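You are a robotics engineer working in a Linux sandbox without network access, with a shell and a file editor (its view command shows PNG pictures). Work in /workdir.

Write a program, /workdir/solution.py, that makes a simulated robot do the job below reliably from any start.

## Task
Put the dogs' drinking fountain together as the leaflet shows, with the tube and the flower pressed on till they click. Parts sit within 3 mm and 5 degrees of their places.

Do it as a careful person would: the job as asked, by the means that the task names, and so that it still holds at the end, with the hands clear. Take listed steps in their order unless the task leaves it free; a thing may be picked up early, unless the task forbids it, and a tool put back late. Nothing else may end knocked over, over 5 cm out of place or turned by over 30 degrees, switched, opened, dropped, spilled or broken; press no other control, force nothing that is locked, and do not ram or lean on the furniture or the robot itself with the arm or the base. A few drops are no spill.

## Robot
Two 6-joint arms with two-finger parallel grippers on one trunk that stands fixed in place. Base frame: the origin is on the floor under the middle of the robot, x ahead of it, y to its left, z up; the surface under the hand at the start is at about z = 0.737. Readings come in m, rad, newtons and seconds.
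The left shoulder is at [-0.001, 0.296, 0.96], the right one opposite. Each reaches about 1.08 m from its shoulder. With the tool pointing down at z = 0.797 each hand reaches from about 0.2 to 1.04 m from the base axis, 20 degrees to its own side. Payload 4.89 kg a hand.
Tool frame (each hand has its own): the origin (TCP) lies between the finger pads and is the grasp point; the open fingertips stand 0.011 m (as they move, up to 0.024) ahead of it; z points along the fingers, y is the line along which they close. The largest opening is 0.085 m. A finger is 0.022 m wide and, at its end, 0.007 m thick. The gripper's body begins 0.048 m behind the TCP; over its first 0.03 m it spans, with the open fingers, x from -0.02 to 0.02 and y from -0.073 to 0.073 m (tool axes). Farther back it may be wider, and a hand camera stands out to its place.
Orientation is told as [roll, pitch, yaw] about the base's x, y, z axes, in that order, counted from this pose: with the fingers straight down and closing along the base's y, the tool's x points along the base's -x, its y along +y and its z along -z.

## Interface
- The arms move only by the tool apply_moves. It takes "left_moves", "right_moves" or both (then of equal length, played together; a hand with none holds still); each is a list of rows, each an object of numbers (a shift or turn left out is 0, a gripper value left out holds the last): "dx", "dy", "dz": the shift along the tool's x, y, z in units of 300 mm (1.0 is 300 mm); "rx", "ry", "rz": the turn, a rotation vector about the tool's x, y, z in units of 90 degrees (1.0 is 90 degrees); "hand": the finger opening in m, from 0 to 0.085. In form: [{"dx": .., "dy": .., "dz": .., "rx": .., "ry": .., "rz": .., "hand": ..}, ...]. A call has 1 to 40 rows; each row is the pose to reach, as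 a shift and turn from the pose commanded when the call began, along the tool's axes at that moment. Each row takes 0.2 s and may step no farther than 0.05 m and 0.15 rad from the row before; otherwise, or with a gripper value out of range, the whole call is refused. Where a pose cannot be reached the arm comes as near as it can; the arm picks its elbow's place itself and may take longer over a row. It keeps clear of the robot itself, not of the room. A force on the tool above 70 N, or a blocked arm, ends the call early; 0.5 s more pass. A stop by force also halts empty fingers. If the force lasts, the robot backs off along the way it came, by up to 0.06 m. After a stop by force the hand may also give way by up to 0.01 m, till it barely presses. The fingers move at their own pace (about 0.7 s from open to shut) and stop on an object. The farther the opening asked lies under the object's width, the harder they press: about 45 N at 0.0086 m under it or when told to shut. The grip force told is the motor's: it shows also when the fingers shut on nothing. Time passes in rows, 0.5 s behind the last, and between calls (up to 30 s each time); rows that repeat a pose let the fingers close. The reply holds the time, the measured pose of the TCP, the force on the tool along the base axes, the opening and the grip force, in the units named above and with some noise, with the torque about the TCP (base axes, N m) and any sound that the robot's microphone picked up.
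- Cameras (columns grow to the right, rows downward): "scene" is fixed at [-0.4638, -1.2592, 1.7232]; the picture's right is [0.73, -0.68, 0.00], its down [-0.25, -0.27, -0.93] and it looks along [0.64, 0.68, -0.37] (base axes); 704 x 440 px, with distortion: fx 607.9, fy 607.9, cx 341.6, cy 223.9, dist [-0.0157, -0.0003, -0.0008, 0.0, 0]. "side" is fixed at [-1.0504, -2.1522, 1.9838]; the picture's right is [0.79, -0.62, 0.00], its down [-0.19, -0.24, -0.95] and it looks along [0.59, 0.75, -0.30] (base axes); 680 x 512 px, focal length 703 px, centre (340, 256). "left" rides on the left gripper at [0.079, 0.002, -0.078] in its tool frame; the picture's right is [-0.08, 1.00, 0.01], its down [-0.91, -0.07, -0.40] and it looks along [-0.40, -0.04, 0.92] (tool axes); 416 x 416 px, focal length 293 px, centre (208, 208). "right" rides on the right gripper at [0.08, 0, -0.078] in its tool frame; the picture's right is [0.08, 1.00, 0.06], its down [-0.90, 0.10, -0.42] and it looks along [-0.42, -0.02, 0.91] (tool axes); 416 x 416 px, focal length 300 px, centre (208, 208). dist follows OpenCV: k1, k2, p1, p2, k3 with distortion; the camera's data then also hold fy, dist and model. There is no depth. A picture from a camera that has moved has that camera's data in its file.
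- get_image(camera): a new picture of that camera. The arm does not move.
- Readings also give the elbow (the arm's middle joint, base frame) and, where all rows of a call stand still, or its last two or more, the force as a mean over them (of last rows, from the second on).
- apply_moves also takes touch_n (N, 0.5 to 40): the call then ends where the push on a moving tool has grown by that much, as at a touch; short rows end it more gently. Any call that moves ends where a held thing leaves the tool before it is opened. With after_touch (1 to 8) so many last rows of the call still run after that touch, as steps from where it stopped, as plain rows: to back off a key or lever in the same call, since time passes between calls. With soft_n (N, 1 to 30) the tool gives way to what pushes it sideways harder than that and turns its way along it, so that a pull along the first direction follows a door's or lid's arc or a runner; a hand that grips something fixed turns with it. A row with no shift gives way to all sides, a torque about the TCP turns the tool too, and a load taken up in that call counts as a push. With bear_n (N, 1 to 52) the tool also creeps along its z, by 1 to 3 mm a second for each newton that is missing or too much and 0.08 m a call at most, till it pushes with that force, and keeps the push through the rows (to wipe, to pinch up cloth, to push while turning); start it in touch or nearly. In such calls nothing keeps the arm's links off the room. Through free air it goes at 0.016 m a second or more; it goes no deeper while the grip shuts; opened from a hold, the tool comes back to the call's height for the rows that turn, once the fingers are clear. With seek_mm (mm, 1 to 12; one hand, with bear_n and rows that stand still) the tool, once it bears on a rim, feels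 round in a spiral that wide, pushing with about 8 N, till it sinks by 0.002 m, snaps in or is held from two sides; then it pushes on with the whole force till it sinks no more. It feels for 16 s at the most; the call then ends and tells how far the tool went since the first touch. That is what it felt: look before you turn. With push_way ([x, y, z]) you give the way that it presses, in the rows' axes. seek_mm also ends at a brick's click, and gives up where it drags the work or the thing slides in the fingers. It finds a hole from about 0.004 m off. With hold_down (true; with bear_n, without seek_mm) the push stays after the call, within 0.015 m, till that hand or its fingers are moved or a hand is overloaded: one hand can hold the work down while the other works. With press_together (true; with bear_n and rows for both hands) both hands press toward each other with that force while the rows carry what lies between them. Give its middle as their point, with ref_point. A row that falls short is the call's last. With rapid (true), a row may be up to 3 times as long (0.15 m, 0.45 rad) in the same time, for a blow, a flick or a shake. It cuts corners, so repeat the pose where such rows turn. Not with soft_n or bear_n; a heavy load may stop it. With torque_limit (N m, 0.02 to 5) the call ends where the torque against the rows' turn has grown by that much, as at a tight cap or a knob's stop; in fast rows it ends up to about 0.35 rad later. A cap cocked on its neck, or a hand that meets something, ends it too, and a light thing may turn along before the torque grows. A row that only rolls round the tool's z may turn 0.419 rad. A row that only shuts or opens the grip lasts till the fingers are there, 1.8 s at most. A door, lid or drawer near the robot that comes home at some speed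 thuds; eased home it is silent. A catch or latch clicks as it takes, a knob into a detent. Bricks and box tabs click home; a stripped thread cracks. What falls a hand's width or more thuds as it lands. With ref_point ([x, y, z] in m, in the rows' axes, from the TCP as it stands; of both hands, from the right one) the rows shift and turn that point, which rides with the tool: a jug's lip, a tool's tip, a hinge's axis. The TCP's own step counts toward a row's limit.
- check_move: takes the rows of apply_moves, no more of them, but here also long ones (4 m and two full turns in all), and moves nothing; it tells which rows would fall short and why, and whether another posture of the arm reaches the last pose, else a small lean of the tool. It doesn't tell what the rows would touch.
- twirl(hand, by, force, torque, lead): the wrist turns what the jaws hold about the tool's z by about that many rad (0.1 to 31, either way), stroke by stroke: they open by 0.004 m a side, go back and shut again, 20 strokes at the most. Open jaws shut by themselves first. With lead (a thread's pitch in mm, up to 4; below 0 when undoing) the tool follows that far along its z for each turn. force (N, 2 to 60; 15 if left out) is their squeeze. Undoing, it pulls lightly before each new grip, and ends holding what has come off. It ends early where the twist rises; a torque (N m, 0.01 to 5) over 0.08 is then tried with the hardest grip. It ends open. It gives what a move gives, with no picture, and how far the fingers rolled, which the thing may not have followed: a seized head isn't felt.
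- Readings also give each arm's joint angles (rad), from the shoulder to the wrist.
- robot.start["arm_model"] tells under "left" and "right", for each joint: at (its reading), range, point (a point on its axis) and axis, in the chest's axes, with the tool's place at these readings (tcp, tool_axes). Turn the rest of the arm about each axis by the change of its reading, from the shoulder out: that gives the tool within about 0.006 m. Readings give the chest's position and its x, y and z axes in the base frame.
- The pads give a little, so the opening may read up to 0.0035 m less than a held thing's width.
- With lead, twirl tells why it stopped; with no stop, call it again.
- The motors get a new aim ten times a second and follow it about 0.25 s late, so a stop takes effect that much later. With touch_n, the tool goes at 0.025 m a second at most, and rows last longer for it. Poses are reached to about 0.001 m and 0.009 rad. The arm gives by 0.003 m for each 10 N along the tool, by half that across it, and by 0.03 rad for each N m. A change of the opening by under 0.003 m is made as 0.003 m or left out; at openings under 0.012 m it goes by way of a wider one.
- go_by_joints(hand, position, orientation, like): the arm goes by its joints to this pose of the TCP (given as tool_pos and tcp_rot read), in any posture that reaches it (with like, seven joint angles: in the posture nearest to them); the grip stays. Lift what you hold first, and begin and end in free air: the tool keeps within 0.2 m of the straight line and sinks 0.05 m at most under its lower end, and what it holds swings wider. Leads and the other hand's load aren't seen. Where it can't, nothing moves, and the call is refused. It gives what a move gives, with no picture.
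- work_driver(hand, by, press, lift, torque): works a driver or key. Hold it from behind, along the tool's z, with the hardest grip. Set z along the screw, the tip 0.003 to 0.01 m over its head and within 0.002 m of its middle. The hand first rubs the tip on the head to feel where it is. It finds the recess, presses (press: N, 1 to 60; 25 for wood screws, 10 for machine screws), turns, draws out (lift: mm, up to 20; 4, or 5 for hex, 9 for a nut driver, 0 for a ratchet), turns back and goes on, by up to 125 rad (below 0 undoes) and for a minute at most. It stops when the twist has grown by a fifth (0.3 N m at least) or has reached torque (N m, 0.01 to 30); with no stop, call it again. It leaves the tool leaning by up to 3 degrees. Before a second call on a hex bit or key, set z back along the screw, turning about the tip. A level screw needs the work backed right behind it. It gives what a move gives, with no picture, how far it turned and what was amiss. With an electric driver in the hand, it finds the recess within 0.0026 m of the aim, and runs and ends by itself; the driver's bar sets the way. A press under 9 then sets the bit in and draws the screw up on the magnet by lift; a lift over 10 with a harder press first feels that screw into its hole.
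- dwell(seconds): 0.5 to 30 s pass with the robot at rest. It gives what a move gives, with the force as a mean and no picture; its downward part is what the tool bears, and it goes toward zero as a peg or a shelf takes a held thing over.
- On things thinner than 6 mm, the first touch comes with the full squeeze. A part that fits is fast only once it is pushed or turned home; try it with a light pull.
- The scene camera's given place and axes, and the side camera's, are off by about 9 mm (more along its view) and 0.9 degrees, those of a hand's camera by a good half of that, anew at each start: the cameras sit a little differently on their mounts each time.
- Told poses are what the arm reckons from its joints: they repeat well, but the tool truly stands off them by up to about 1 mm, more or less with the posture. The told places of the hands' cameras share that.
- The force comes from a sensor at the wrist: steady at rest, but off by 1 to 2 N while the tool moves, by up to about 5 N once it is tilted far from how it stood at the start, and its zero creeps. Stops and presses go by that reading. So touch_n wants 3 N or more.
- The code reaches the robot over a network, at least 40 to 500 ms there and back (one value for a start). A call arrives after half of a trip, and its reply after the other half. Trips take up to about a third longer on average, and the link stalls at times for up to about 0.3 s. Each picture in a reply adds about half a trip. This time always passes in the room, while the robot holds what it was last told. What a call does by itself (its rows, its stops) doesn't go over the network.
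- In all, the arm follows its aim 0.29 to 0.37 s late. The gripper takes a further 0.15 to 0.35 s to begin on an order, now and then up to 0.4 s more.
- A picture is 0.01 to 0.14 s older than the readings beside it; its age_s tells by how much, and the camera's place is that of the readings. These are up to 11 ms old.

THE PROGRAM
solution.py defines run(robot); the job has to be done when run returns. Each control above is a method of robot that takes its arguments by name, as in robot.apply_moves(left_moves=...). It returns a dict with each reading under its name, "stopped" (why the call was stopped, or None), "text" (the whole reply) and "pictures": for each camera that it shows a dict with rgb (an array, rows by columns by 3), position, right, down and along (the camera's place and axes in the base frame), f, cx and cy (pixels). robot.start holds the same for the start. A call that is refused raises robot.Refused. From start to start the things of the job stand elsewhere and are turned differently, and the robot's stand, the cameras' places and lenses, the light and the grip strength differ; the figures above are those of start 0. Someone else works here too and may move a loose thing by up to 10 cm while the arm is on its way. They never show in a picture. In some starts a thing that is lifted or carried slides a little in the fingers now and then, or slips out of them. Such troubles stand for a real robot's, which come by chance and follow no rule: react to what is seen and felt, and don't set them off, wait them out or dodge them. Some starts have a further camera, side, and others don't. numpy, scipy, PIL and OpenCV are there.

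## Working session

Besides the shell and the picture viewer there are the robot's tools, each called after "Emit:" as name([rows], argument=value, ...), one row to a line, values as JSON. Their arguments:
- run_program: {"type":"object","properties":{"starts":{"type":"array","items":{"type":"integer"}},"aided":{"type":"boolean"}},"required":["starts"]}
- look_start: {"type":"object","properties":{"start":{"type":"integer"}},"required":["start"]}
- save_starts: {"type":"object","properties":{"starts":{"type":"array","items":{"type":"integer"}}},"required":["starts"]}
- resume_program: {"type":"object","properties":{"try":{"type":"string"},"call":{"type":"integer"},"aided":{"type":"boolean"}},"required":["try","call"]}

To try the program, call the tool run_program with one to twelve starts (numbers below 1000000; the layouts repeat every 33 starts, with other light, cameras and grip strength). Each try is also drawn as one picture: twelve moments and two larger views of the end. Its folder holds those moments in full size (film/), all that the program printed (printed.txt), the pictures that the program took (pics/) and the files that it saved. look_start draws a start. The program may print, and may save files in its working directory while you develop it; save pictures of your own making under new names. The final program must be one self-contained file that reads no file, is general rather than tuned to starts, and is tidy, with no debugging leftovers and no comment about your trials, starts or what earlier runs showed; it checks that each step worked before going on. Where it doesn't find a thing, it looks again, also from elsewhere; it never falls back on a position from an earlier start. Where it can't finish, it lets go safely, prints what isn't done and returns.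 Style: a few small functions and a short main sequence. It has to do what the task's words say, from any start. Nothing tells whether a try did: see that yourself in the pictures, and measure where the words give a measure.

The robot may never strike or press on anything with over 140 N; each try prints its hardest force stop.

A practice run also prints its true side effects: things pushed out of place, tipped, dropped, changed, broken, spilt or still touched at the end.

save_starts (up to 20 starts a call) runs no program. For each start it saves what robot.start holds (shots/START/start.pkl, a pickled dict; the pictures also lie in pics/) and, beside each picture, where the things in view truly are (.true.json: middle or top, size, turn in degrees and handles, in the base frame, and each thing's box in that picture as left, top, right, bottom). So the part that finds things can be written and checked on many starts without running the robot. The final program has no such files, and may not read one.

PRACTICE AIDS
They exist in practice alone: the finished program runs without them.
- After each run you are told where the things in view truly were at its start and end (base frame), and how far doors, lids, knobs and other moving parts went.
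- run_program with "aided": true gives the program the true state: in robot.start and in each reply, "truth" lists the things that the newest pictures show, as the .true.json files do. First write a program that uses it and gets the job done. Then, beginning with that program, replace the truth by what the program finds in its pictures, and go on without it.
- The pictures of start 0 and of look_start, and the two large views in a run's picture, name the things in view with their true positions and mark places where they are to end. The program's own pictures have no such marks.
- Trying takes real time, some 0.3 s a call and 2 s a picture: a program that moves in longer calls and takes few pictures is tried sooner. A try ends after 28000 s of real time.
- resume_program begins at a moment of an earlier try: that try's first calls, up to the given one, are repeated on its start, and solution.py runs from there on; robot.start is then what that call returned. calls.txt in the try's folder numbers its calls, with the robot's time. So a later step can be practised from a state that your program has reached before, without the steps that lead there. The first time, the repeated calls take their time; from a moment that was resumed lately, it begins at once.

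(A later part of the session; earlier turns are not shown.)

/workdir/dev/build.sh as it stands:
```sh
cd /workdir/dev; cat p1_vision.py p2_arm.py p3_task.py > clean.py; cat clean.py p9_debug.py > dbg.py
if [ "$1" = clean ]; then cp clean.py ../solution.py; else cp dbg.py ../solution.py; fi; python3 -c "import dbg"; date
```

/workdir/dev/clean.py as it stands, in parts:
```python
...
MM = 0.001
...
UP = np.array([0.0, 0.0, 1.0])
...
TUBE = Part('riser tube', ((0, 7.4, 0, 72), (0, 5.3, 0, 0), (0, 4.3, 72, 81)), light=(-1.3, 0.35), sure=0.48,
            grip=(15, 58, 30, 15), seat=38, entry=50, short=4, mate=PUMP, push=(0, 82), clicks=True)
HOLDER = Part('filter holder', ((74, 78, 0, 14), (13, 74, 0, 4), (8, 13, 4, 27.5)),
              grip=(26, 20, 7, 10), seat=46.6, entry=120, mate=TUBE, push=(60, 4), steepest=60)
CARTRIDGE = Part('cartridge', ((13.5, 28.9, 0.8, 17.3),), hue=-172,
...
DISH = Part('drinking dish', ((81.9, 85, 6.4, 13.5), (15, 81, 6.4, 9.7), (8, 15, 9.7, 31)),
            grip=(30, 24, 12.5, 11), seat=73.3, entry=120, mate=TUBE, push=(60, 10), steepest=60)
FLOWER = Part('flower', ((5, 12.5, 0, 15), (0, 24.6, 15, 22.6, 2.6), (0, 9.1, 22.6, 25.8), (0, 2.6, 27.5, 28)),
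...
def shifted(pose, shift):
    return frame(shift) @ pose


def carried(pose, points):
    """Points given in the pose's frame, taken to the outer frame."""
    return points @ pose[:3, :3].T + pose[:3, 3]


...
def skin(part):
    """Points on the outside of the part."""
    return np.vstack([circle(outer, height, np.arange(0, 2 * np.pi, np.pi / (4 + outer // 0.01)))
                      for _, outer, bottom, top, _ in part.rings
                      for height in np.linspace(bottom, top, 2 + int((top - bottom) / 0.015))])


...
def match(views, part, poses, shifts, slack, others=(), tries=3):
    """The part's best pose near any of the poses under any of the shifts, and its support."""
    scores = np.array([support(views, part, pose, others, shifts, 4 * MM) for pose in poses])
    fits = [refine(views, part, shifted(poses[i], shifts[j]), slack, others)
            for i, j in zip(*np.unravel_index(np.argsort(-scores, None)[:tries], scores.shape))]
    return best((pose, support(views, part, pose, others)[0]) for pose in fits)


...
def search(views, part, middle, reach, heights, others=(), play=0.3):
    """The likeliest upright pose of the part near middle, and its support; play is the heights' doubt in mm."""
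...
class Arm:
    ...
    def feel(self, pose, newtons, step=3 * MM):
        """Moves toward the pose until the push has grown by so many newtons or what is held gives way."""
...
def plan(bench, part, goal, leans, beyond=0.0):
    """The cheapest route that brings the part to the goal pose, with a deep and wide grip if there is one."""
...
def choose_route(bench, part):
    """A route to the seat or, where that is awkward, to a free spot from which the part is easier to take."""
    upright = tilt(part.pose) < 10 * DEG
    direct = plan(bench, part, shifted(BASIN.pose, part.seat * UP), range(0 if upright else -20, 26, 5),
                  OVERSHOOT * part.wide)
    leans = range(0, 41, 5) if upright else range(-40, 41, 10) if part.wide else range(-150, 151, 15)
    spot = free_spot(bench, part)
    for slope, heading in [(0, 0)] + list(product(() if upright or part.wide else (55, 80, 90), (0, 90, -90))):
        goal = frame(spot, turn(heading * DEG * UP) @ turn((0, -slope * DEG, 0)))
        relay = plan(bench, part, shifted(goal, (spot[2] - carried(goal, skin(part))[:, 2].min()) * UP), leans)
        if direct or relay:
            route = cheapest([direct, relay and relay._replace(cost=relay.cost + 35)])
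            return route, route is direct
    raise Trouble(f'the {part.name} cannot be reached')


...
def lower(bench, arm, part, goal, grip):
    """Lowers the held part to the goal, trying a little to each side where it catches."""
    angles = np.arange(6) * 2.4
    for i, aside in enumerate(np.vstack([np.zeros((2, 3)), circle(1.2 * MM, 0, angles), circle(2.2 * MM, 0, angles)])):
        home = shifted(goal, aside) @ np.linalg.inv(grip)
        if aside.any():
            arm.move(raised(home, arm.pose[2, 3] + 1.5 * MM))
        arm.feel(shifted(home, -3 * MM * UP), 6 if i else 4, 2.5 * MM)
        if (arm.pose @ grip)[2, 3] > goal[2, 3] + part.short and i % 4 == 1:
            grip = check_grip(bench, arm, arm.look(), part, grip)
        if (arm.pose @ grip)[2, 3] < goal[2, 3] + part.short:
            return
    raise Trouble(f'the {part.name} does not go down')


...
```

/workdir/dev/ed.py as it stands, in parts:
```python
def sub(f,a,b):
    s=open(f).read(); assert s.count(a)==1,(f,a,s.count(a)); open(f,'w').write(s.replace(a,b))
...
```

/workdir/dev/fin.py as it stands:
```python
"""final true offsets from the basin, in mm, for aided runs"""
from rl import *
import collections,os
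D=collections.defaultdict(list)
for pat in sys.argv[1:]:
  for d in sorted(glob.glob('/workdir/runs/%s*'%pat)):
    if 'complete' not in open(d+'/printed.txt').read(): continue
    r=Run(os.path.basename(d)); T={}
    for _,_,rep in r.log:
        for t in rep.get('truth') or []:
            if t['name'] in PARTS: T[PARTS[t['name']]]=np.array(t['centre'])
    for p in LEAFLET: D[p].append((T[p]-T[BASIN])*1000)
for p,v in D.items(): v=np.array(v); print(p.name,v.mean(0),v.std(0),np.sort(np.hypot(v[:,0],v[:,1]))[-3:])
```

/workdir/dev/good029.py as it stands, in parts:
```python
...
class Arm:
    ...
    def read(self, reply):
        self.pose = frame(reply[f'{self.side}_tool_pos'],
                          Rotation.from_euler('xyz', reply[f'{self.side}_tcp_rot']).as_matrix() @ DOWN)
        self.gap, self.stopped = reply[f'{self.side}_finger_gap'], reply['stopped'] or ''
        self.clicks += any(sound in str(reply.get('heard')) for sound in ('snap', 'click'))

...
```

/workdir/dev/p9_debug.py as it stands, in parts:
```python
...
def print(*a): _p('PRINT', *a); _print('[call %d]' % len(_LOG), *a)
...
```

```bash
cd /workdir; python - <<'E'
import glob,re,collections,numpy as np
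D=collections.defaultdict(list)
for f in sorted(glob.glob('/workdir/runs/0[23]*/log.txt')):
    cur=None;h=None
    for l in open(f):
        m=re.search(r'choose_route bring (.*) (direct|relay)',l)
        if m: cur=m.group(1)
        m=re.match(r'#\d+ \S+ . (\S+) \[([^\]]*)\]',l)
        if m:
            z=float(m.group(2).split()[2])
            if m.group(1)=='move<line_up': h=z
            if m.group(1)=='move<insert' and h: D[cur].append(h-z)
for k,v in D.items(): print(k,len(v),np.percentile(v,[0,5,25,50,75,95,100]).round(1))
E
cd dev; cat ed.py; sed -n '/#205 /,/#222 /p' ../runs/030_start159/log.txt | cut -c1-200
```

```text
pump 48 [15.9 16.4 16.9 17.2 17.5 17.8 17.9]
filter holder 46 [73.1 80.  80.5 80.9 81.3 81.6 81.9]
cartridge 46 [74.4 76.  76.5 76.9 77.4 77.7 78. ]
drinking dish 46 [-122.6   53.    54.6   54.9   55.4   56.3   58.3]
def sub(f,a,b):
    s=open(f).read(); assert s.count(a)==1,(f,a,s.count(a)); open(f,'w').write(s.replace(a,b))
V,A,T,D='p1_vision.py','p2_arm.py','p3_task.py','p9_debug.py'
```

```bash
cd /workdir/dev; python - <<'E'
from ed import *
sub(T,"""        relay = plan(bench, part, shifted(goal, (spot[2] - carried(goal, skin(part))[:, 2].min()) * UP), leans)
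""","""        sunk = max(0, spot[2] - carried(goal, skin(part))[:, 2].min())
        relay = plan(bench, part, shifted(goal, sunk * UP), leans)
""")
sub(T,"""    angles = np.arange(6) * 2.4
    for i, aside""","""    angles = np.arange(6) * 2.4
    end = (1.5 if part.wide else -3) * MM * UP  # the discs stop just short, so as not to bear on the brittle basin
    for i, aside""")
sub(T,"arm.feel(shifted(home, -3 * MM * UP), 6 if i else 4, 2.5 * MM)","arm.feel(shifted(home, end), 6 if i else 4, 2.5 * MM)")
sub(V,"entry=120, mate=TUBE, push=(60, 4)","entry=120, short=2.8, mate=TUBE, push=(60, 4)")
sub(V,"entry=120, mate=TUBE, push=(60, 10)","entry=120, short=2.8, mate=TUBE, push=(60, 10)")
E
sh build.sh; grep -n "^_LOWCHANCE\|^_CHANCE" ../solution.py
```

```text
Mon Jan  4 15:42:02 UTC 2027
1249:_LOWCHANCE = 0.0
1251:_CHANCE = 0.0
```

Emit:
run_program(starts=[159,168,169,170,171,172,173,174,175,176,177,178], aided=true)

```text
start 159: the program ran to its end; ended at 737 s after 292 calls; force stops 0; side effects: none; picture: runs/037_start159/film.png
truly, at the start (base frame, m): fountain basin middle [0.892, -0.213, 0.788], turned -104.0 degrees; fountain pump middle [0.783, 0.041, 0.778], turned -32.0 degrees; foam sleeve middle [0.774, 0.116, 0.768], turned 96.0 degrees; filter holder middle [0.874, -0.423, 0.77], turned 82.0 degrees; carbon cartridge middle [0.641, -0.413, 0.757], turned 91.0 degrees; drinking dish middle [0.91, 0.087, 0.772], turned 41.0 degrees; riser tube middle [0.894, -0.55, 0.797], turned -124.0 degrees; flower spout middle [0.756, -0.402, 0.77], turned 10.0 degrees; pump parts board middle [0.873, 0.064, 0.754], turned -80.0 degrees
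truly, at the end (base frame, m): fountain basin middle [0.892, -0.213, 0.788], turned -103.0 degrees; fountain pump middle [0.891, -0.213, 0.776], turned -77.0 degrees; foam sleeve middle [0.892, -0.212, 0.775], turned 68.0 degrees; filter holder middle [0.891, -0.213, 0.809], turned 85.0 degrees; carbon cartridge middle [0.891, -0.213, 0.808], turned 112.0 degrees; drinking dish middle [0.891, -0.213, 0.837], turned 19.0 degrees; riser tube middle [0.891, -0.213, 0.827], turned -109.0 degrees; flower spout middle [0.891, -0.213, 0.872], turned 90.0 degrees
[call 193] Trouble: stopped in row 1 (right hand): the held thing left the tool; the commanded pose is now the measured one
[call 292] The fountain is complete.

start 168: the program ran to its end; ended at 330 s after 191 calls; force stops 0; side effects: none; picture: runs/037_start168/film.png
truly, at the start (base frame, m): fountain basin middle [0.738, 0.114, 0.781], turned 100.0 degrees; fountain pump middle [0.625, 0.314, 0.771], turned 95.0 degrees; foam sleeve middle [0.613, 0.477, 0.761], turned 63.0 degrees; filter holder middle [0.804, -0.092, 0.763], turned -161.0 degrees; carbon cartridge middle [0.76, -0.203, 0.758], turned 171.0 degrees; drinking dish middle [0.72, 0.403, 0.765], turned -38.0 degrees; riser tube middle [0.892, -0.158, 0.79], turned 1.0 degrees; flower spout middle [0.619, -0.231, 0.755], turned -176.0 degrees; pump parts board middle [0.693, 0.403, 0.747], turned -85.0 degrees; spout parts board middle [0.798, -0.122, 0.75], turned -68.0 degrees
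truly, at the end (base frame, m): fountain basin middle [0.739, 0.114, 0.781], turned 100.0 degrees; fountain pump middle [0.739, 0.113, 0.769], turned 80.0 degrees; foam sleeve middle [0.739, 0.114, 0.768], turned 50.0 degrees; filter holder middle [0.738, 0.113, 0.802], turned -144.0 degrees; carbon cartridge middle [0.738, 0.114, 0.801], turned -159.0 degrees; drinking dish middle [0.739, 0.113, 0.83], turned -67.0 degrees; riser tube middle [0.739, 0.113, 0.82], turned 16.0 degrees; flower spout middle [0.739, 0.113, 0.866], turned 150.0 degrees
[call 191] The fountain is complete.

start 169: the program ran to its end; ended at 378 s after 199 calls; force stops 0; side effects: none; picture: runs/037_start169/film.png
truly, at the start (base frame, m): fountain basin middle [0.745, -0.241, 0.783], turned -94.0 degrees; fountain pump middle [0.732, -0.049, 0.773], turned 86.0 degrees; foam sleeve middle [0.72, 0.104, 0.763], turned 65.0 degrees; filter holder middle [0.84, 0.049, 0.765], turned 155.0 degrees; carbon cartridge middle [0.462, -0.504, 0.752], turned 15.0 degrees; drinking dish middle [0.751, -0.475, 0.767], turned 139.0 degrees; riser tube middle [0.812, -0.573, 0.792], turned 60.0 degrees; flower spout middle [0.514, -0.399, 0.757], turned 172.0 degrees; pump parts board middle [0.807, 0.04, 0.749], turned -92.0 degrees; spout parts board middle [0.729, -0.482, 0.752], turned -94.0 degrees
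truly, at the end (base frame, m): fountain basin middle [0.745, -0.242, 0.783], turned -94.0 degrees; fountain pump middle [0.746, -0.241, 0.771], turned 71.0 degrees; foam sleeve middle [0.745, -0.241, 0.77], turned 36.0 degrees; filter holder middle [0.746, -0.242, 0.804], turned 125.0 degrees; carbon cartridge middle [0.746, -0.241, 0.803], turned 46.0 degrees; drinking dish middle [0.746, -0.241, 0.832], turned 157.0 degrees; riser tube middle [0.746, -0.241, 0.822], turned 75.0 degrees; flower spout middle [0.746, -0.241, 0.867], turned -150.0 degrees
[call 199] The fountain is complete.

start 170: the program ran to its end; ended at 407 s after 222 calls; force stops 0; side effects: none; picture: runs/037_start170/film.png
truly, at the start (base frame, m): fountain basin middle [0.794, -0.212, 0.776], turned 149.0 degrees; fountain pump middle [0.829, 0.062, 0.766], turned 18.0 degrees; foam sleeve middle [0.866, 0.122, 0.756], turned 34.0 degrees; filter holder middle [0.875, -0.468, 0.758], turned -88.0 degrees; carbon cartridge middle [0.746, -0.533, 0.753], turned 141.0 degrees; drinking dish middle [0.95, 0.01, 0.76], turned -64.0 degrees; riser tube middle [0.898, -0.573, 0.785], turned 50.0 degrees; flower spout middle [0.679, -0.39, 0.75], turned 38.0 degrees
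truly, at the end (base frame, m): fountain basin middle [0.794, -0.212, 0.776], turned 149.0 degrees; fountain pump middle [0.794, -0.212, 0.764], turned -11.0 degrees; foam sleeve middle [0.794, -0.212, 0.763], turned -15.0 degrees; filter holder middle [0.794, -0.212, 0.797], turned -71.0 degrees; carbon cartridge middle [0.794, -0.211, 0.796], turned 157.0 degrees; drinking dish middle [0.794, -0.212, 0.825], turned -79.0 degrees; riser tube middle [0.794, -0.212, 0.816], turned 66.0 degrees; flower spout middle [0.794, -0.212, 0.861], turned 30.0 degrees
[call 183] Trouble: the flower is not where it was
[call 222] The fountain is complete.

start 171: the program ran to its end; ended at 368 s after 207 calls; force stops 0; side effects: none; picture: runs/037_start171/film.png
truly, at the start (base frame, m): fountain basin middle [0.832, 0.179, 0.785], turned 103.0 degrees; fountain pump middle [0.67, 0.389, 0.775], turned -118.0 degrees; foam sleeve middle [0.653, 0.462, 0.765], turned -130.0 degrees; filter holder middle [0.84, -0.077, 0.767], turned -136.0 degrees; carbon cartridge middle [0.762, -0.184, 0.762], turned -141.0 degrees; drinking dish middle [0.788, 0.401, 0.769], turned 113.0 degrees; riser tube middle [0.91, -0.193, 0.794], turned -89.0 degrees; flower spout middle [0.595, -0.197, 0.759], turned -14.0 degrees; pump parts board middle [0.758, 0.409, 0.751], turned -71.0 degrees; spout parts board middle [0.835, -0.111, 0.754], turned -95.0 degrees
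truly, at the end (base frame, m): fountain basin middle [0.833, 0.179, 0.785], turned 103.0 degrees; fountain pump middle [0.833, 0.178, 0.773], turned -116.0 degrees; foam sleeve middle [0.833, 0.179, 0.772], turned -158.0 degrees; filter holder middle [0.832, 0.178, 0.806], turned -133.0 degrees; drinking dish middle [0.833, 0.178, 0.834], turned 87.0 degrees; riser tube middle [0.833, 0.178, 0.824], turned -59.0 degrees; flower spout middle [0.833, 0.178, 0.87], turned 31.0 degrees
[call 207] The fountain is complete.

start 172: the program ran to its end; ended at 411 s after 215 calls; force stops 0; side effects: none; picture: runs/037_start172/film.png
truly, at the start (base frame, m): fountain basin middle [0.873, -0.036, 0.79], turned -100.0 degrees; fountain pump middle [0.798, 0.13, 0.78], turned -2.0 degrees; foam sleeve middle [0.799, 0.252, 0.77], turned 120.0 degrees; filter holder middle [0.922, 0.201, 0.772], turned 41.0 degrees; carbon cartridge middle [0.837, -0.365, 0.767], turned -89.0 degrees; drinking dish middle [0.951, -0.249, 0.774], turned -30.0 degrees; riser tube middle [0.972, -0.369, 0.799], turned 95.0 degrees; flower spout middle [0.613, -0.265, 0.764], turned -135.0 degrees; spout parts board middle [0.912, -0.279, 0.759], turned -92.0 degrees; pump parts board middle [0.88, 0.192, 0.756], turned -90.0 degrees
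truly, at the end (base frame, m): fountain basin middle [0.873, -0.036, 0.79], turned -100.0 degrees; fountain pump middle [0.873, -0.037, 0.778], turned -1.0 degrees; foam sleeve middle [0.874, -0.036, 0.777], turned 106.0 degrees; filter holder middle [0.873, -0.036, 0.811], turned 28.0 degrees; carbon cartridge middle [0.874, -0.036, 0.81], turned -73.0 degrees; drinking dish middle [0.873, -0.037, 0.839], turned -14.0 degrees; riser tube middle [0.873, -0.037, 0.829], turned 110.0 degrees; flower spout middle [0.873, -0.037, 0.874], turned -151.0 degrees
[call 174] Trouble: the flower is not where it was
[call 215] The fountain is complete.

start 173: the program ran to its end; ended at 458 s after 230 calls; force stops 0; side effects: none; picture: runs/037_start173/film.png
truly, at the start (base frame, m): fountain basin middle [0.917, -0.131, 0.773], turned -21.0 degrees; fountain pump middle [0.842, 0.078, 0.763], turned 151.0 degrees; foam sleeve middle [0.887, 0.225, 0.753], turned -19.0 degrees; filter holder middle [0.878, -0.393, 0.755], turned -109.0 degrees; carbon cartridge middle [0.722, -0.456, 0.75], turned 7.0 degrees; drinking dish middle [0.985, 0.113, 0.757], turned -54.0 degrees; riser tube middle [0.862, -0.496, 0.782], turned -148.0 degrees; flower spout middle [0.642, -0.328, 0.747], turned 62.0 degrees; spout parts board middle [0.828, -0.41, 0.742], turned -119.0 degrees
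truly, at the end (base frame, m): fountain basin middle [0.917, -0.131, 0.773], turned -21.0 degrees; fountain pump middle [0.918, -0.131, 0.761], turned 140.0 degrees; foam sleeve middle [0.917, -0.131, 0.76], turned -46.0 degrees; filter holder middle [0.918, -0.131, 0.794], turned -98.0 degrees; carbon cartridge middle [0.918, -0.131, 0.793], turned 37.0 degrees; drinking dish middle [0.918, -0.131, 0.822], turned -68.0 degrees; riser tube middle [0.918, -0.131, 0.813], turned -117.0 degrees; flower spout middle [0.918, -0.131, 0.858], turned 100.0 degrees
[call 230] The fountain is complete.

start 174: the program ran to its end; ended at 347 s after 187 calls; force stops 0; side effects: none; picture: runs/037_start174/film.png
truly, at the start (base frame, m): fountain basin middle [0.794, -0.028, 0.786], turned -115.0 degrees; fountain pump middle [0.77, 0.166, 0.776], turned -34.0 degrees; foam sleeve middle [0.835, 0.317, 0.766], turned -176.0 degrees; filter holder middle [0.833, -0.263, 0.768], turned 86.0 degrees; carbon cartridge middle [0.607, -0.222, 0.755], turned -4.0 degrees; drinking dish middle [0.913, 0.205, 0.77], turned 157.0 degrees; riser tube middle [0.826, -0.373, 0.795], turned -35.0 degrees; flower spout middle [0.711, -0.207, 0.768], turned 87.0 degrees; spout parts board middle [0.804, -0.265, 0.755], turned -105.0 degrees
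truly, at the end (base frame, m): fountain basin middle [0.794, -0.028, 0.786], turned -115.0 degrees; foam sleeve middle [0.795, -0.028, 0.773], turned 170.0 degrees; filter holder middle [0.794, -0.028, 0.807], turned 99.0 degrees; carbon cartridge middle [0.793, -0.028, 0.806], turned -4.0 degrees; drinking dish middle [0.794, -0.027, 0.835], turned 142.0 degrees; riser tube middle [0.794, -0.028, 0.825], turned -20.0 degrees; flower spout middle [0.794, -0.028, 0.871], turned 89.0 degrees
[call 187] The fountain is complete.

start 175: the program ran to its end; ended at 378 s after 200 calls; force stops 0; side effects: none; picture: runs/037_start175/film.png
truly, at the start (base frame, m): fountain basin middle [0.842, -0.002, 0.778], turned -99.0 degrees; fountain pump middle [0.735, 0.183, 0.768], turned -57.0 degrees; foam sleeve middle [0.772, 0.354, 0.758], turned 67.0 degrees; filter holder middle [0.89, -0.238, 0.76], turned 3.0 degrees; carbon cartridge middle [0.56, -0.342, 0.747], turned -111.0 degrees; drinking dish middle [0.871, 0.25, 0.762], turned 119.0 degrees; riser tube middle [0.937, -0.364, 0.787], turned 148.0 degrees; flower spout middle [0.647, -0.227, 0.752], turned -71.0 degrees; spout parts board middle [0.855, -0.276, 0.747], turned -96.0 degrees; pump parts board middle [0.84, 0.247, 0.744], turned -103.0 degrees
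truly, at the end (base frame, m): fountain basin middle [0.843, -0.002, 0.778], turned -99.0 degrees; fountain pump middle [0.843, -0.003, 0.766], turned -57.0 degrees; filter holder middle [0.843, -0.003, 0.799], turned 22.0 degrees; carbon cartridge middle [0.843, -0.002, 0.798], turned -98.0 degrees; drinking dish middle [0.843, -0.003, 0.827], turned 98.0 degrees; riser tube middle [0.843, -0.003, 0.817], turned 163.0 degrees; flower spout middle [0.843, -0.003, 0.863], turned -90.0 degrees
[call 200] The fountain is complete.

start 176: the program ran to its end; ended at 377 s after 203 calls; force stops 0; side effects: none; picture: runs/037_start176/film.png
truly, at the start (base frame, m): fountain basin middle [0.831, 0.183, 0.783], turned 97.0 degrees; fountain pump middle [0.676, 0.451, 0.773], turned -78.0 degrees; foam sleeve middle [0.658, 0.537, 0.763], turned -9.0 degrees; filter holder middle [0.786, 0.504, 0.765], turned -108.0 degrees; carbon cartridge middle [0.551, -0.102, 0.752], turned 30.0 degrees; drinking dish middle [0.883, -0.034, 0.767], turned 12.0 degrees; riser tube middle [0.92, -0.136, 0.792], turned 4.0 degrees; flower spout middle [0.671, -0.079, 0.757], turned 132.0 degrees; pump parts board middle [0.749, 0.483, 0.749], turned -74.0 degrees; spout parts board middle [0.857, -0.059, 0.752], turned -81.0 degrees
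truly, at the end (base frame, m): fountain basin middle [0.831, 0.183, 0.783], turned 97.0 degrees; fountain pump middle [0.832, 0.183, 0.771], turned -108.0 degrees; foam sleeve middle [0.831, 0.183, 0.77], turned -54.0 degrees; filter holder middle [0.831, 0.183, 0.804], turned -136.0 degrees; carbon cartridge middle [0.831, 0.183, 0.803], turned 46.0 degrees; drinking dish middle [0.831, 0.183, 0.832], turned 8.0 degrees; riser tube middle [0.832, 0.183, 0.823], turned 23.0 degrees; flower spout middle [0.832, 0.183, 0.868], turned 149.0 degrees
truly, parts that move: pink gift box front wall turns from 90 (shut) to 0 (open) degrees: 0 at the start, 0 to 0 on the way, 0 at the end; pink gift box left outer wall turns from 90 (shut) to 0 (open) degrees: -0 at the start, -0 to -0 on the way, -0 at the end; pink gift box left inner wall turns from 90 (shut) to 0 (open) degrees: 0 at the start, 0 to 0 on the way, 0 at the end
[call 203] The fountain is complete.

start 177: the program ran to its end; ended at 329 s after 186 calls; force stops 0; side effects: none; picture: runs/037_start177/film.png
truly, at the start (base frame, m): fountain basin middle [0.757, -0.181, 0.771], turned -106.0 degrees; fountain pump middle [0.757, -0.021, 0.761], turned -130.0 degrees; foam sleeve middle [0.753, 0.121, 0.751], turned 68.0 degrees; filter holder middle [0.774, -0.402, 0.753], turned 61.0 degrees; carbon cartridge middle [0.464, -0.335, 0.74], turned 176.0 degrees; drinking dish middle [0.864, 0.031, 0.755], turned 57.0 degrees; riser tube middle [0.791, -0.529, 0.78], turned -127.0 degrees; flower spout middle [0.571, -0.396, 0.745], turned 77.0 degrees; spout parts board middle [0.753, -0.435, 0.74], turned -107.0 degrees; pump parts board middle [0.837, 0.053, 0.737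], turned -96.0 degrees
truly, at the end (base frame, m): fountain basin middle [0.757, -0.181, 0.771], turned -106.0 degrees; fountain pump middle [0.758, -0.181, 0.759], turned -131.0 degrees; foam sleeve middle [0.757, -0.181, 0.758], turned 45.0 degrees; filter holder middle [0.757, -0.181, 0.792], turned 84.0 degrees; carbon cartridge middle [0.756, -0.181, 0.791], turned -168.0 degrees; drinking dish middle [0.757, -0.181, 0.82], turned 58.0 degrees; riser tube middle [0.758, -0.181, 0.81], turned -96.0 degrees; flower spout middle [0.758, -0.181, 0.855], turned 92.0 degrees
[call 186] The fountain is complete.

start 178: the program ran to its end; ended at 413 s after 225 calls; force stops 0; side effects: none; picture: runs/037_start178/film.png
truly, at the start (base frame, m): fountain basin middle [0.875, 0.024, 0.785], turned -3.0 degrees; fountain pump middle [0.693, 0.278, 0.775], turned -169.0 degrees; foam sleeve middle [0.709, 0.408, 0.765], turned 133.0 degrees; filter holder middle [0.814, 0.337, 0.767], turned 145.0 degrees; carbon cartridge middle [0.754, -0.295, 0.762], turned 165.0 degrees; drinking dish middle [0.843, -0.206, 0.769], turned 6.0 degrees; riser tube middle [0.888, -0.325, 0.794], turned -171.0 degrees; flower spout middle [0.628, -0.218, 0.759], turned -32.0 degrees; pump parts board middle [0.782, 0.324, 0.751], turned -91.0 degrees; spout parts board middle [0.826, -0.245, 0.754], turned -92.0 degrees
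truly, at the end (base frame, m): fountain basin middle [0.875, 0.025, 0.785], turned -3.0 degrees; fountain pump middle [0.876, 0.025, 0.773], turned 144.0 degrees; filter holder middle [0.875, 0.025, 0.806], turned 130.0 degrees; carbon cartridge middle [0.875, 0.026, 0.805], turned 168.0 degrees; drinking dish middle [0.876, 0.025, 0.834], turned 36.0 degrees; riser tube middle [0.876, 0.025, 0.825], turned -155.0 degrees; flower spout middle [0.876, 0.025, 0.87], turned -31.0 degrees
[call 43] Trouble: the pump is not where it was
[call 225] The fountain is complete.
```

```bash
cd /workdir; python dev/fin.py 037; python - <<'E'
import glob,re
for f in sorted(glob.glob('/workdir/runs/037*/log.txt')):
    cur=None;out=[]
    for l in open(f):
        m=re.search(r'choose_route bring (.*) (direct|relay)',l)
        if m: cur=m.group(1); out.append('|'+cur.split()[-1]+('*' if m.group(2)=='relay' else ''))
        if 'feel<lower' in l: out.append('T' if 'TOUCH' in l else '-')
        if 'feel<push_home' in l: out.append('P')
    print(f.split('/')[3],' '.join(out))
E
python dev/q4.py | grep ^037; sed -n '/#180 /,/#215 /p' runs/037_start159/log.txt | cut -c1-210 | head -60
```

```text
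pump [  0.33  -0.25 -12.  ] [0.62 0.6  0.  ] [1.   1.   1.41]
foam sleeve [  0.17   0.   -13.  ] [0.37 0.58 0.  ] [1. 1. 1.]
riser tube [ 0.33 -0.25 39.33] [0.62 0.6  0.47] [1.   1.   1.41]
filter holder [-0.08 -0.25 21.  ] [0.64 0.43 0.  ] [1.   1.41 1.41]
cartridge [ 0.    0.17 20.  ] [0.82 0.55 0.  ] [1.   1.41 1.41]
drinking dish [ 0.17 -0.17 49.  ] [0.55 0.69 0.  ] [1.   1.   1.41]
flower [ 0.33 -0.25 84.67] [0.62 0.6  0.47] [1.   1.   1.41]
037_start159 |pump T |sleeve T |tube T |holder - |cartridge T |dish* |dish - |flower |flower* |flower T
037_start168 |pump T |sleeve T - |tube T |holder - |cartridge T |dish - |flower T
037_start169 |pump T T T T |sleeve T |tube T T |holder - |cartridge T |dish - |flower T P P
037_start170 |pump T |sleeve* |sleeve - |tube T |holder - |cartridge T |dish - |flower |flower T
037_start171 |pump - |sleeve T |tube* |tube T |holder - |cartridge T |dish - |flower T
037_start172 |pump T - |sleeve - |tube T |holder - |cartridge T |dish - |flower |flower T
037_start173 |pump T |sleeve* |sleeve T - |tube T |holder - |cartridge T |dish* |dish - |flower T T T T
037_start174 |pump T |sleeve T |tube T |holder - |cartridge T |dish - |flower T
037_start175 |pump T T T - |sleeve T |tube T |holder - |cartridge T |dish T |flower T
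037_start176 |pump T |sleeve T |tube* |tube T |holder - |cartridge T |dish - |flower T
037_start177 |pump T |sleeve - T |tube T |holder - |cartridge T |dish - |flower T
037_start178 |pump |pump T |sleeve T - |tube T |holder - |cartridge T |dish - |flower T P P
037_start176 115 122 riser tube | fountain pump 0.0 2 ['cross', 'insert', 'let_go', 'line_up', 'lower']
#180 413s r move<let_go [ 891.  -212.6  937.3] [-0.3  0.3 -0.4] F [-1.3 -1.3 -0.8] gap 40.1 0N  
#181 416s r move<cross [ 852.9 -209.   979.5] [ 0.1 -0.1  4.9] F [-2.  -0.6 -0.2] gap 85.2 0N  
   @182 match seated drinking dish 0.67 [ 891.5 -213.7  823.2] tilt 1.7 err [ 0.2 -0.3  2.2] ttilt 0
   @182 match on_seat drinking dish 0.78 [ 891.4 -213.1  820.7] tilt 0.1 err [ 0.4 -0.1 -0.3] ttilt 0
   @182 seated done True
   @182 choose_route bring flower direct cost 23 right lean 0 gap 71 goal tilt 0
#183 420s r move<cross [ 756.6 -403.9  881.2] [  0.1   0.  -20.1] F [-1.  -0.7  0.3] gap 71.3 0N  
   @184 match sight flower 0.78 [ 755.8 -402.7  755.4] tilt 0.0 err [-0.2 -0.7 -0.6] ttilt 0
   @184 match sight flower 0.78 [ 755.8 -402.7  755.4] tilt 0.0 err [-0.2 -0.7 -0.6] ttilt 0
#185 425s r feel<close_in<pick [ 756.5 -403.5  825. ] [  0.1   0.  -20.1] F [-1.6 -0.8  0.1] gap 71.3 0N {'touch_n': 5} 
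   @186 match sight flower 0.77 [ 755.6 -402.5  755.4] tilt 0.0 err [-0.4 -0.5 -0.6] ttilt 0
   @186 match sight flower 0.84 [ 755.7 -402.6  755.4] tilt 0.0 err [-0.3 -0.6 -0.6] ttilt 0
#187 429s r feel<close_in<pick [ 756.4 -403.5  793.3] [  0.1   0.  -20.1] F [-0.8 -1.1  0. ] gap 71.3 0N {'touch_n': 5} 
   @188 match sight flower 0.73 [ 755.3 -402.7  755.4] tilt 0.0 err [-0.7 -0.7 -0.6] ttilt 0
   @188 match sight flower 0.84 [ 755.6 -402.6  755.4] tilt 0.0 err [-0.4 -0.6 -0.6] ttilt 0
#189 432s r feel<close_in<pick [ 756.1 -403.6  781.8] [  0.1   0.  -20.1] F [-1.1 -0.7 -0.1] gap 71.3 0N {'touch_n': 5} 
#190 434s r set_gap<pick<bring [ 756.3 -403.6  781.2] [  0.1   0.  -20.1] F [-1.  -1.   0.6] gap 53.3 49N  
   @191 match pick flower 0.67 [ 755.1 -403.4  755.4] tilt 0.0 err [-0.9 -0.4 -0.6] ttilt 0
#192 437s r move<carry [ 755.7 -403.1  908.3] [  0.1   0.  -20.1] F [-1.4 -0.6 -0.4] gap 46.8 2N  
#193 438s r move<carry [ 757.3 -400.6  908.2] [  0.1   0.  -20.1] F [-0.7 -0.7 -0.2] gap 41.3 0N  stopped in row 1 (right hand): the held thing left the tool; the commanded pose is now the measured one heard: t
PRINT Trouble: stopped in row 1 (right hand): the held thing left the tool; the commanded pose is now the measured one
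#194 440s r set_gap<let_go<free_hands [ 757.4 -400.6  908.2] [  0.1   0.  -20.1] F [-0.9 -0.9 -0.5] gap 53.3 0N  
#195 442s r move<let_go [ 757.7 -400.3  948.4] [  0.1   0.  -20.1] F [-1.5 -1.2 -0.7] gap 53.3 0N  
#196 445s r move<cross [ 813.9 -204.7 1049.2] [ 0.1 10.   5. ] F [-1.1 -0.9 -0.4] gap 85.2 0N  
   @197 match sight_fountain fountain 0.71 [ 891.3 -212.7  747.4] tilt 0.0 err [-0.7  0.3 -0.6] ttilt 0
#198 449s r move<cross [ 676.7 -267.8  946.2] [  0.1 -14.9 -54.4] F [-0.8 -0.5  0.7] gap 85.2 0N  
#200 453s r move<cross [ 702.5 -379.5  992.8] [ 0.1 10.  -9.6] F [-1.5 -0.6 -1. ] gap 85.2 0N  
#202 457s r move<cross [ 623.9 -480.1  946.8] [  0.  -15.   35.5] F [-0.3 -0.6 -0.5] gap 85.2 0N  
   @203 search guesses flower 0.00 None
   @203 hunt guesses flower 0.00 None
#204 472s r move<cross [ 856.7 -167.   992.6] [ -0.1  10.2 -40.2] F [-2.  -1.2 -0.8] gap 85.2 0N  
#206 475s r move<cross [ 834.4 -204.9  992.8] [-0.2  9.8  4.9] F [-1.3 -0.4 -0.2] gap 85.2 0N  
#208 479s r move<cross [ 845.7 -247.8  992.5] [ 0.1  9.9 49.9] F [-1.8  0.2  0.1] gap 85.2 0N  
   @209 search guesses flower 0.00 None
   @209 hunt guesses flower 0.00 None
#210 495s r move<cross [ 352.1 -595.5 1040.3] [ -0.1  -0.2 -54.4] F [-0.8 -0.9 -0.3] gap 85.2 0N  
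#211 499s l move<cross [846.7 126.7 976.2] [  0.   -5.  -44.8] F [ 0.4 -0.4  0. ] gap 85.2 0N  
#213 502s l move<cross [837.5  65.8 984.6] [  0.2   0.1 -15.4] F [ 0.1 -0.2  0.1] gap 85.2 0N  
#215 506s l move<cross [800. -36. 952.] [ -0.2 -15.1  29.9] F [ 0.  -1.4 -0.4] gap 85.2 0N  
```

```bash
cd /workdir; sed -n '/#215 /,$p' runs/037_start159/log.txt | grep -E "hunt|search|choose|PRINT|seated done" | cut -c1-170; for s in 169 178; do echo; tac runs/037_start$s/log.txt | sed '/move<line_up/q' | tac | cut -c1-200 | grep -v cross; done
```

```text
   @216 search guesses flower 0.00 None
   @216 hunt guesses flower 0.00 None
   @223 search guesses flower 0.00 None
   @223 hunt guesses flower 0.00 [1060.5 -412.3  780.1] tilt 95.2 err [499.6  82.9  12.8] ttilt 45
   @229 search guesses flower 0.34 [ 543.3 -488.1  747.4] tilt 0.0 err [-4.7  1.9 -4.6] ttilt 45
   @229 hunt guesses flower 0.51 [ 558.1 -486.4  754.8] tilt 42.4 err [ 0.6  3.3 -0.8] ttilt 45
   @237 search relocate flower 0.32 [ 539.1 -486.6  747.4] tilt 0.0 err [-8.9  3.4 -4.6] ttilt 45
   @237 hunt relocate flower 0.82 [ 557.5 -492.3  755.8] tilt 44.5 err [ 0.1  0.6 -0.2] ttilt 45
   @237 choose_route bring flower relay cost 91 right lean -30 gap 71 goal tilt 0
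   @262 search guesses flower 0.78 [ 707.2 -211.6  747.5] tilt 0.0 err [ 0.2  0.4 -0.5] ttilt 0
   @270 search relocate flower 0.81 [ 707.  -211.8  747.5] tilt 0.0 err [ 0.   0.2 -0.5] ttilt 0
   @270 hunt relocate flower 0.82 [ 707.1 -211.9  747.6] tilt 0.3 err [ 0.   0.1 -0.4] ttilt 0
   @270 choose_route bring flower direct cost 21 right lean 0 gap 71 goal tilt 0
   @291 seated done True
PRINT The fountain is complete.

#184 343s r move<line_up [ 745.5 -241.2  897.7] [ 0.  -0.1 -0.5] F [0.1 0.  0.1] gap 53.2 42N  
#185 345s r feel<lower<lower [ 745.7 -241.5  881.1] [ 0.   0.  -0.5] F [0.  0.2 0.6] gap 53.2 41N {'touch_n': 4} TOUCH
#186 349s r feel<insert<bring [ 746.9 -241.4  880.9] [-0.1 -0.1 -0.5] F [-1.1  0.3  3.2] gap 53.2 42N {'touch_n': 28} TOUCH
#187 351s r set_gap<let_go<insert [ 746.1 -242.1  880. ] [-0.1 -0.1 -0.5] F [ 0.5  0.2 -0.1] gap 65.5 0N  
#188 353s r move<let_go [ 745.9 -242.   933. ] [-0.1 -0.1 -0.5] F [0.  0.3 0.1] gap 65.5 0N  
   @190 match sight_fountain fountain 0.83 [ 746.7 -241.8  743.9] tilt 0.0 err [1.7 0.2 0.9] ttilt 0
   @190 match seated flower 0.72 [ 746.4 -241.8  857.4] tilt 0.1 err [ 0.4 -0.8  2.4] ttilt 0
   @190 match on_seat flower 0.73 [ 747.8 -241.8  853.9] tilt 0.0 err [ 1.8 -0.8 -1.1] ttilt 0
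   @190 seated done True
   @192 match sight_fountain fountain 0.81 [ 746.6 -242.2  743.9] tilt 0.0 err [ 1.6 -0.2  0.9] ttilt 0
   @192 refine sight_seat drinking dish [ 746.7 -242.2  817.2] tilt 0.0 err [ 0.7 -1.2  1.2] ttilt 0
#193 360s r move<push_home [ 747.4 -242.   940.7] [-0.1  0.2  3.9] F [0.1 0.2 0. ] gap 0.0 32N  
#194 364s r feel<push_home<fit [ 747.7 -242.1  906.7] [-0.1 -0.1  3.8] F [-0.4  0.1  2. ] gap 0.0 31N {'touch_n': 10} TOUCH
#195 370s r feel<push_home<fit [ 747.5 -241.7  905.7] [-0.2 -0.6  3.9] F [-0.4  0.1  3.4] gap 0.0 32N {'touch_n': 40} TOUCH heard: snap
#196 371s r move<push_home [ 747.  -242.3  944.4] [ 0.  -0.3  3.5] F [ 0.   0.4 -0.3] gap 0.0 32N  
   @198 match sight_fountain fountain 0.83 [ 746.8 -241.9  743.9] tilt 0.0 err [1.8 0.1 0.9] ttilt 0
   @198 match seated flower 0.71 [ 745.1 -241.9  857.5] tilt 0.4 err [-0.8 -0.9  4.5] ttilt 0
   @198 match on_seat flower 0.71 [ 746.9 -241.8  853.9] tilt 0.0 err [ 0.9 -0.8  0.9] ttilt 0
   @198 seated done True
PRINT The fountain is complete.

#208 371s r move<line_up [872.8  25.9 901.8] [ -0.2 -15.2   0.2] F [0.2 0.4 0.7] gap 53.2 42N  
#209 374s r feel<lower<lower [872.8  25.7 884.9] [ -0.2 -15.1   0.2] F [ 0.2 -0.1  1.7] gap 53.2 42N {'touch_n': 4} TOUCH
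#210 378s r feel<insert<bring [873.   25.8 884.3] [  0.  -15.5   0.1] F [-2.1 -2.  25.8] gap 53.2 41N {'touch_n': 28} 
#211 378s r move<let_go [873.   25.5 884.9] [  0.  -14.9   0.1] F [0.2 0.  1.8] gap 53.2 42N  
#212 380s r set_gap<let_go<insert [873.2  25.7 883.7] [  0.  -14.9  -0.4] F [0.4 0.5 1.1] gap 65.6 0N  
#213 381s r move<let_go [873.2  25.9 934.6] [  0.  -14.9  -0.4] F [0.4 0.3 0.2] gap 65.6 0N  
   @215 match sight_fountain fountain 0.79 [875.4  25.9 744.9] tilt 0.0 err [ 0.4  0.9 -0.1] ttilt 0
   @215 match seated flower 0.72 [875.1  25.4 858.8] tilt 0.4 err [-1.   0.3  1.8] ttilt 0
   @215 match on_seat flower 0.70 [876.7  26.  855. ] tilt 0.1 err [ 0.7  1.  -2. ] ttilt 0
   @215 seated done True
   @218 match sight_fountain fountain 0.76 [875.6  25.5 744.9] tilt 0.0 err [ 0.6  0.5 -0.1] ttilt 0
   @218 refine sight_seat drinking dish [875.6  25.5 818.2] tilt 0.0 err [0.6 0.5 0.2] ttilt 0
#219 395s l move<push_home [880.5  23.3 943.7] [ -0.3  -9.9 -17.5] F [ 0.6 -0.6  0. ] gap 0.0 22N  
#220 399s l feel<push_home<fit [881.4  22.8 910.2] [  0.2 -10.  -17.6] F [ 0.1 -0.2  1.5] gap 0.0 32N {'touch_n': 10} TOUCH
#221 405s l feel<push_home<fit [882.   22.3 909.2] [  0.3 -10.3 -17.6] F [ 0.2 -0.4  3.1] gap 0.0 32N {'touch_n': 40} TOUCH heard: snap
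#222 406s l move<push_home [881.5  23.3 947.1] [  0.3 -10.3 -17.6] F [ 0.7  0.4 -1.2] gap 0.0 22N  
   @224 match sight_fountain fountain 0.73 [876.   26.  744.9] tilt 0.0 err [ 1.   1.  -0.1] ttilt 0
   @224 match seated flower 0.70 [873.7  26.3 858. ] tilt 0.4 err [-2.2  1.2  2. ] ttilt 0
   @224 match on_seat flower 0.71 [875.8  25.9 854.9] tilt 0.1 err [-0.2  0.9 -1.1] ttilt 0
   @224 seated done True
PRINT The fountain is complete.
```

```bash
cd /workdir; sh dev/build.sh clean; grep -nE "_LOWCHANCE|pickle|open\(|truth|development" solution.py; python -c "import ast;ast.parse(open('solution.py').read());print('ok')"; awk 'length>120' solution.py | wc -l; cp solution.py dev/good038.py; diff dev/good029.py solution.py
```

```text
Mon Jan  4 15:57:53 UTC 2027
ok
0
62c62
<               grip=(26, 20, 7, 10), seat=46.6, entry=120, mate=TUBE, push=(60, 4), steepest=60)
---
>               grip=(26, 20, 7, 10), seat=46.6, entry=120, short=2.8, mate=TUBE, push=(60, 4), steepest=60)
66c66
<             grip=(30, 24, 12.5, 11), seat=73.3, entry=120, mate=TUBE, push=(60, 10), steepest=60)
---
>             grip=(30, 24, 12.5, 11), seat=73.3, entry=120, short=2.8, mate=TUBE, push=(60, 10), steepest=60)
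926c926,927
<         relay = plan(bench, part, shifted(goal, (spot[2] - carried(goal, skin(part))[:, 2].min()) * UP), leans)
---
>         sunk = max(0, spot[2] - carried(goal, skin(part))[:, 2].min())
>         relay = plan(bench, part, shifted(goal, sunk * UP), leans)
1015a1017
>     end = (1.5 if part.wide else -3) * MM * UP  # the discs stop just short, so as not to bear on the brittle basin
1020c1022
<         arm.feel(shifted(home, -3 * MM * UP), 6 if i else 4, 2.5 * MM)
---
>         arm.feel(shifted(home, end), 6 if i else 4, 2.5 * MM)
```

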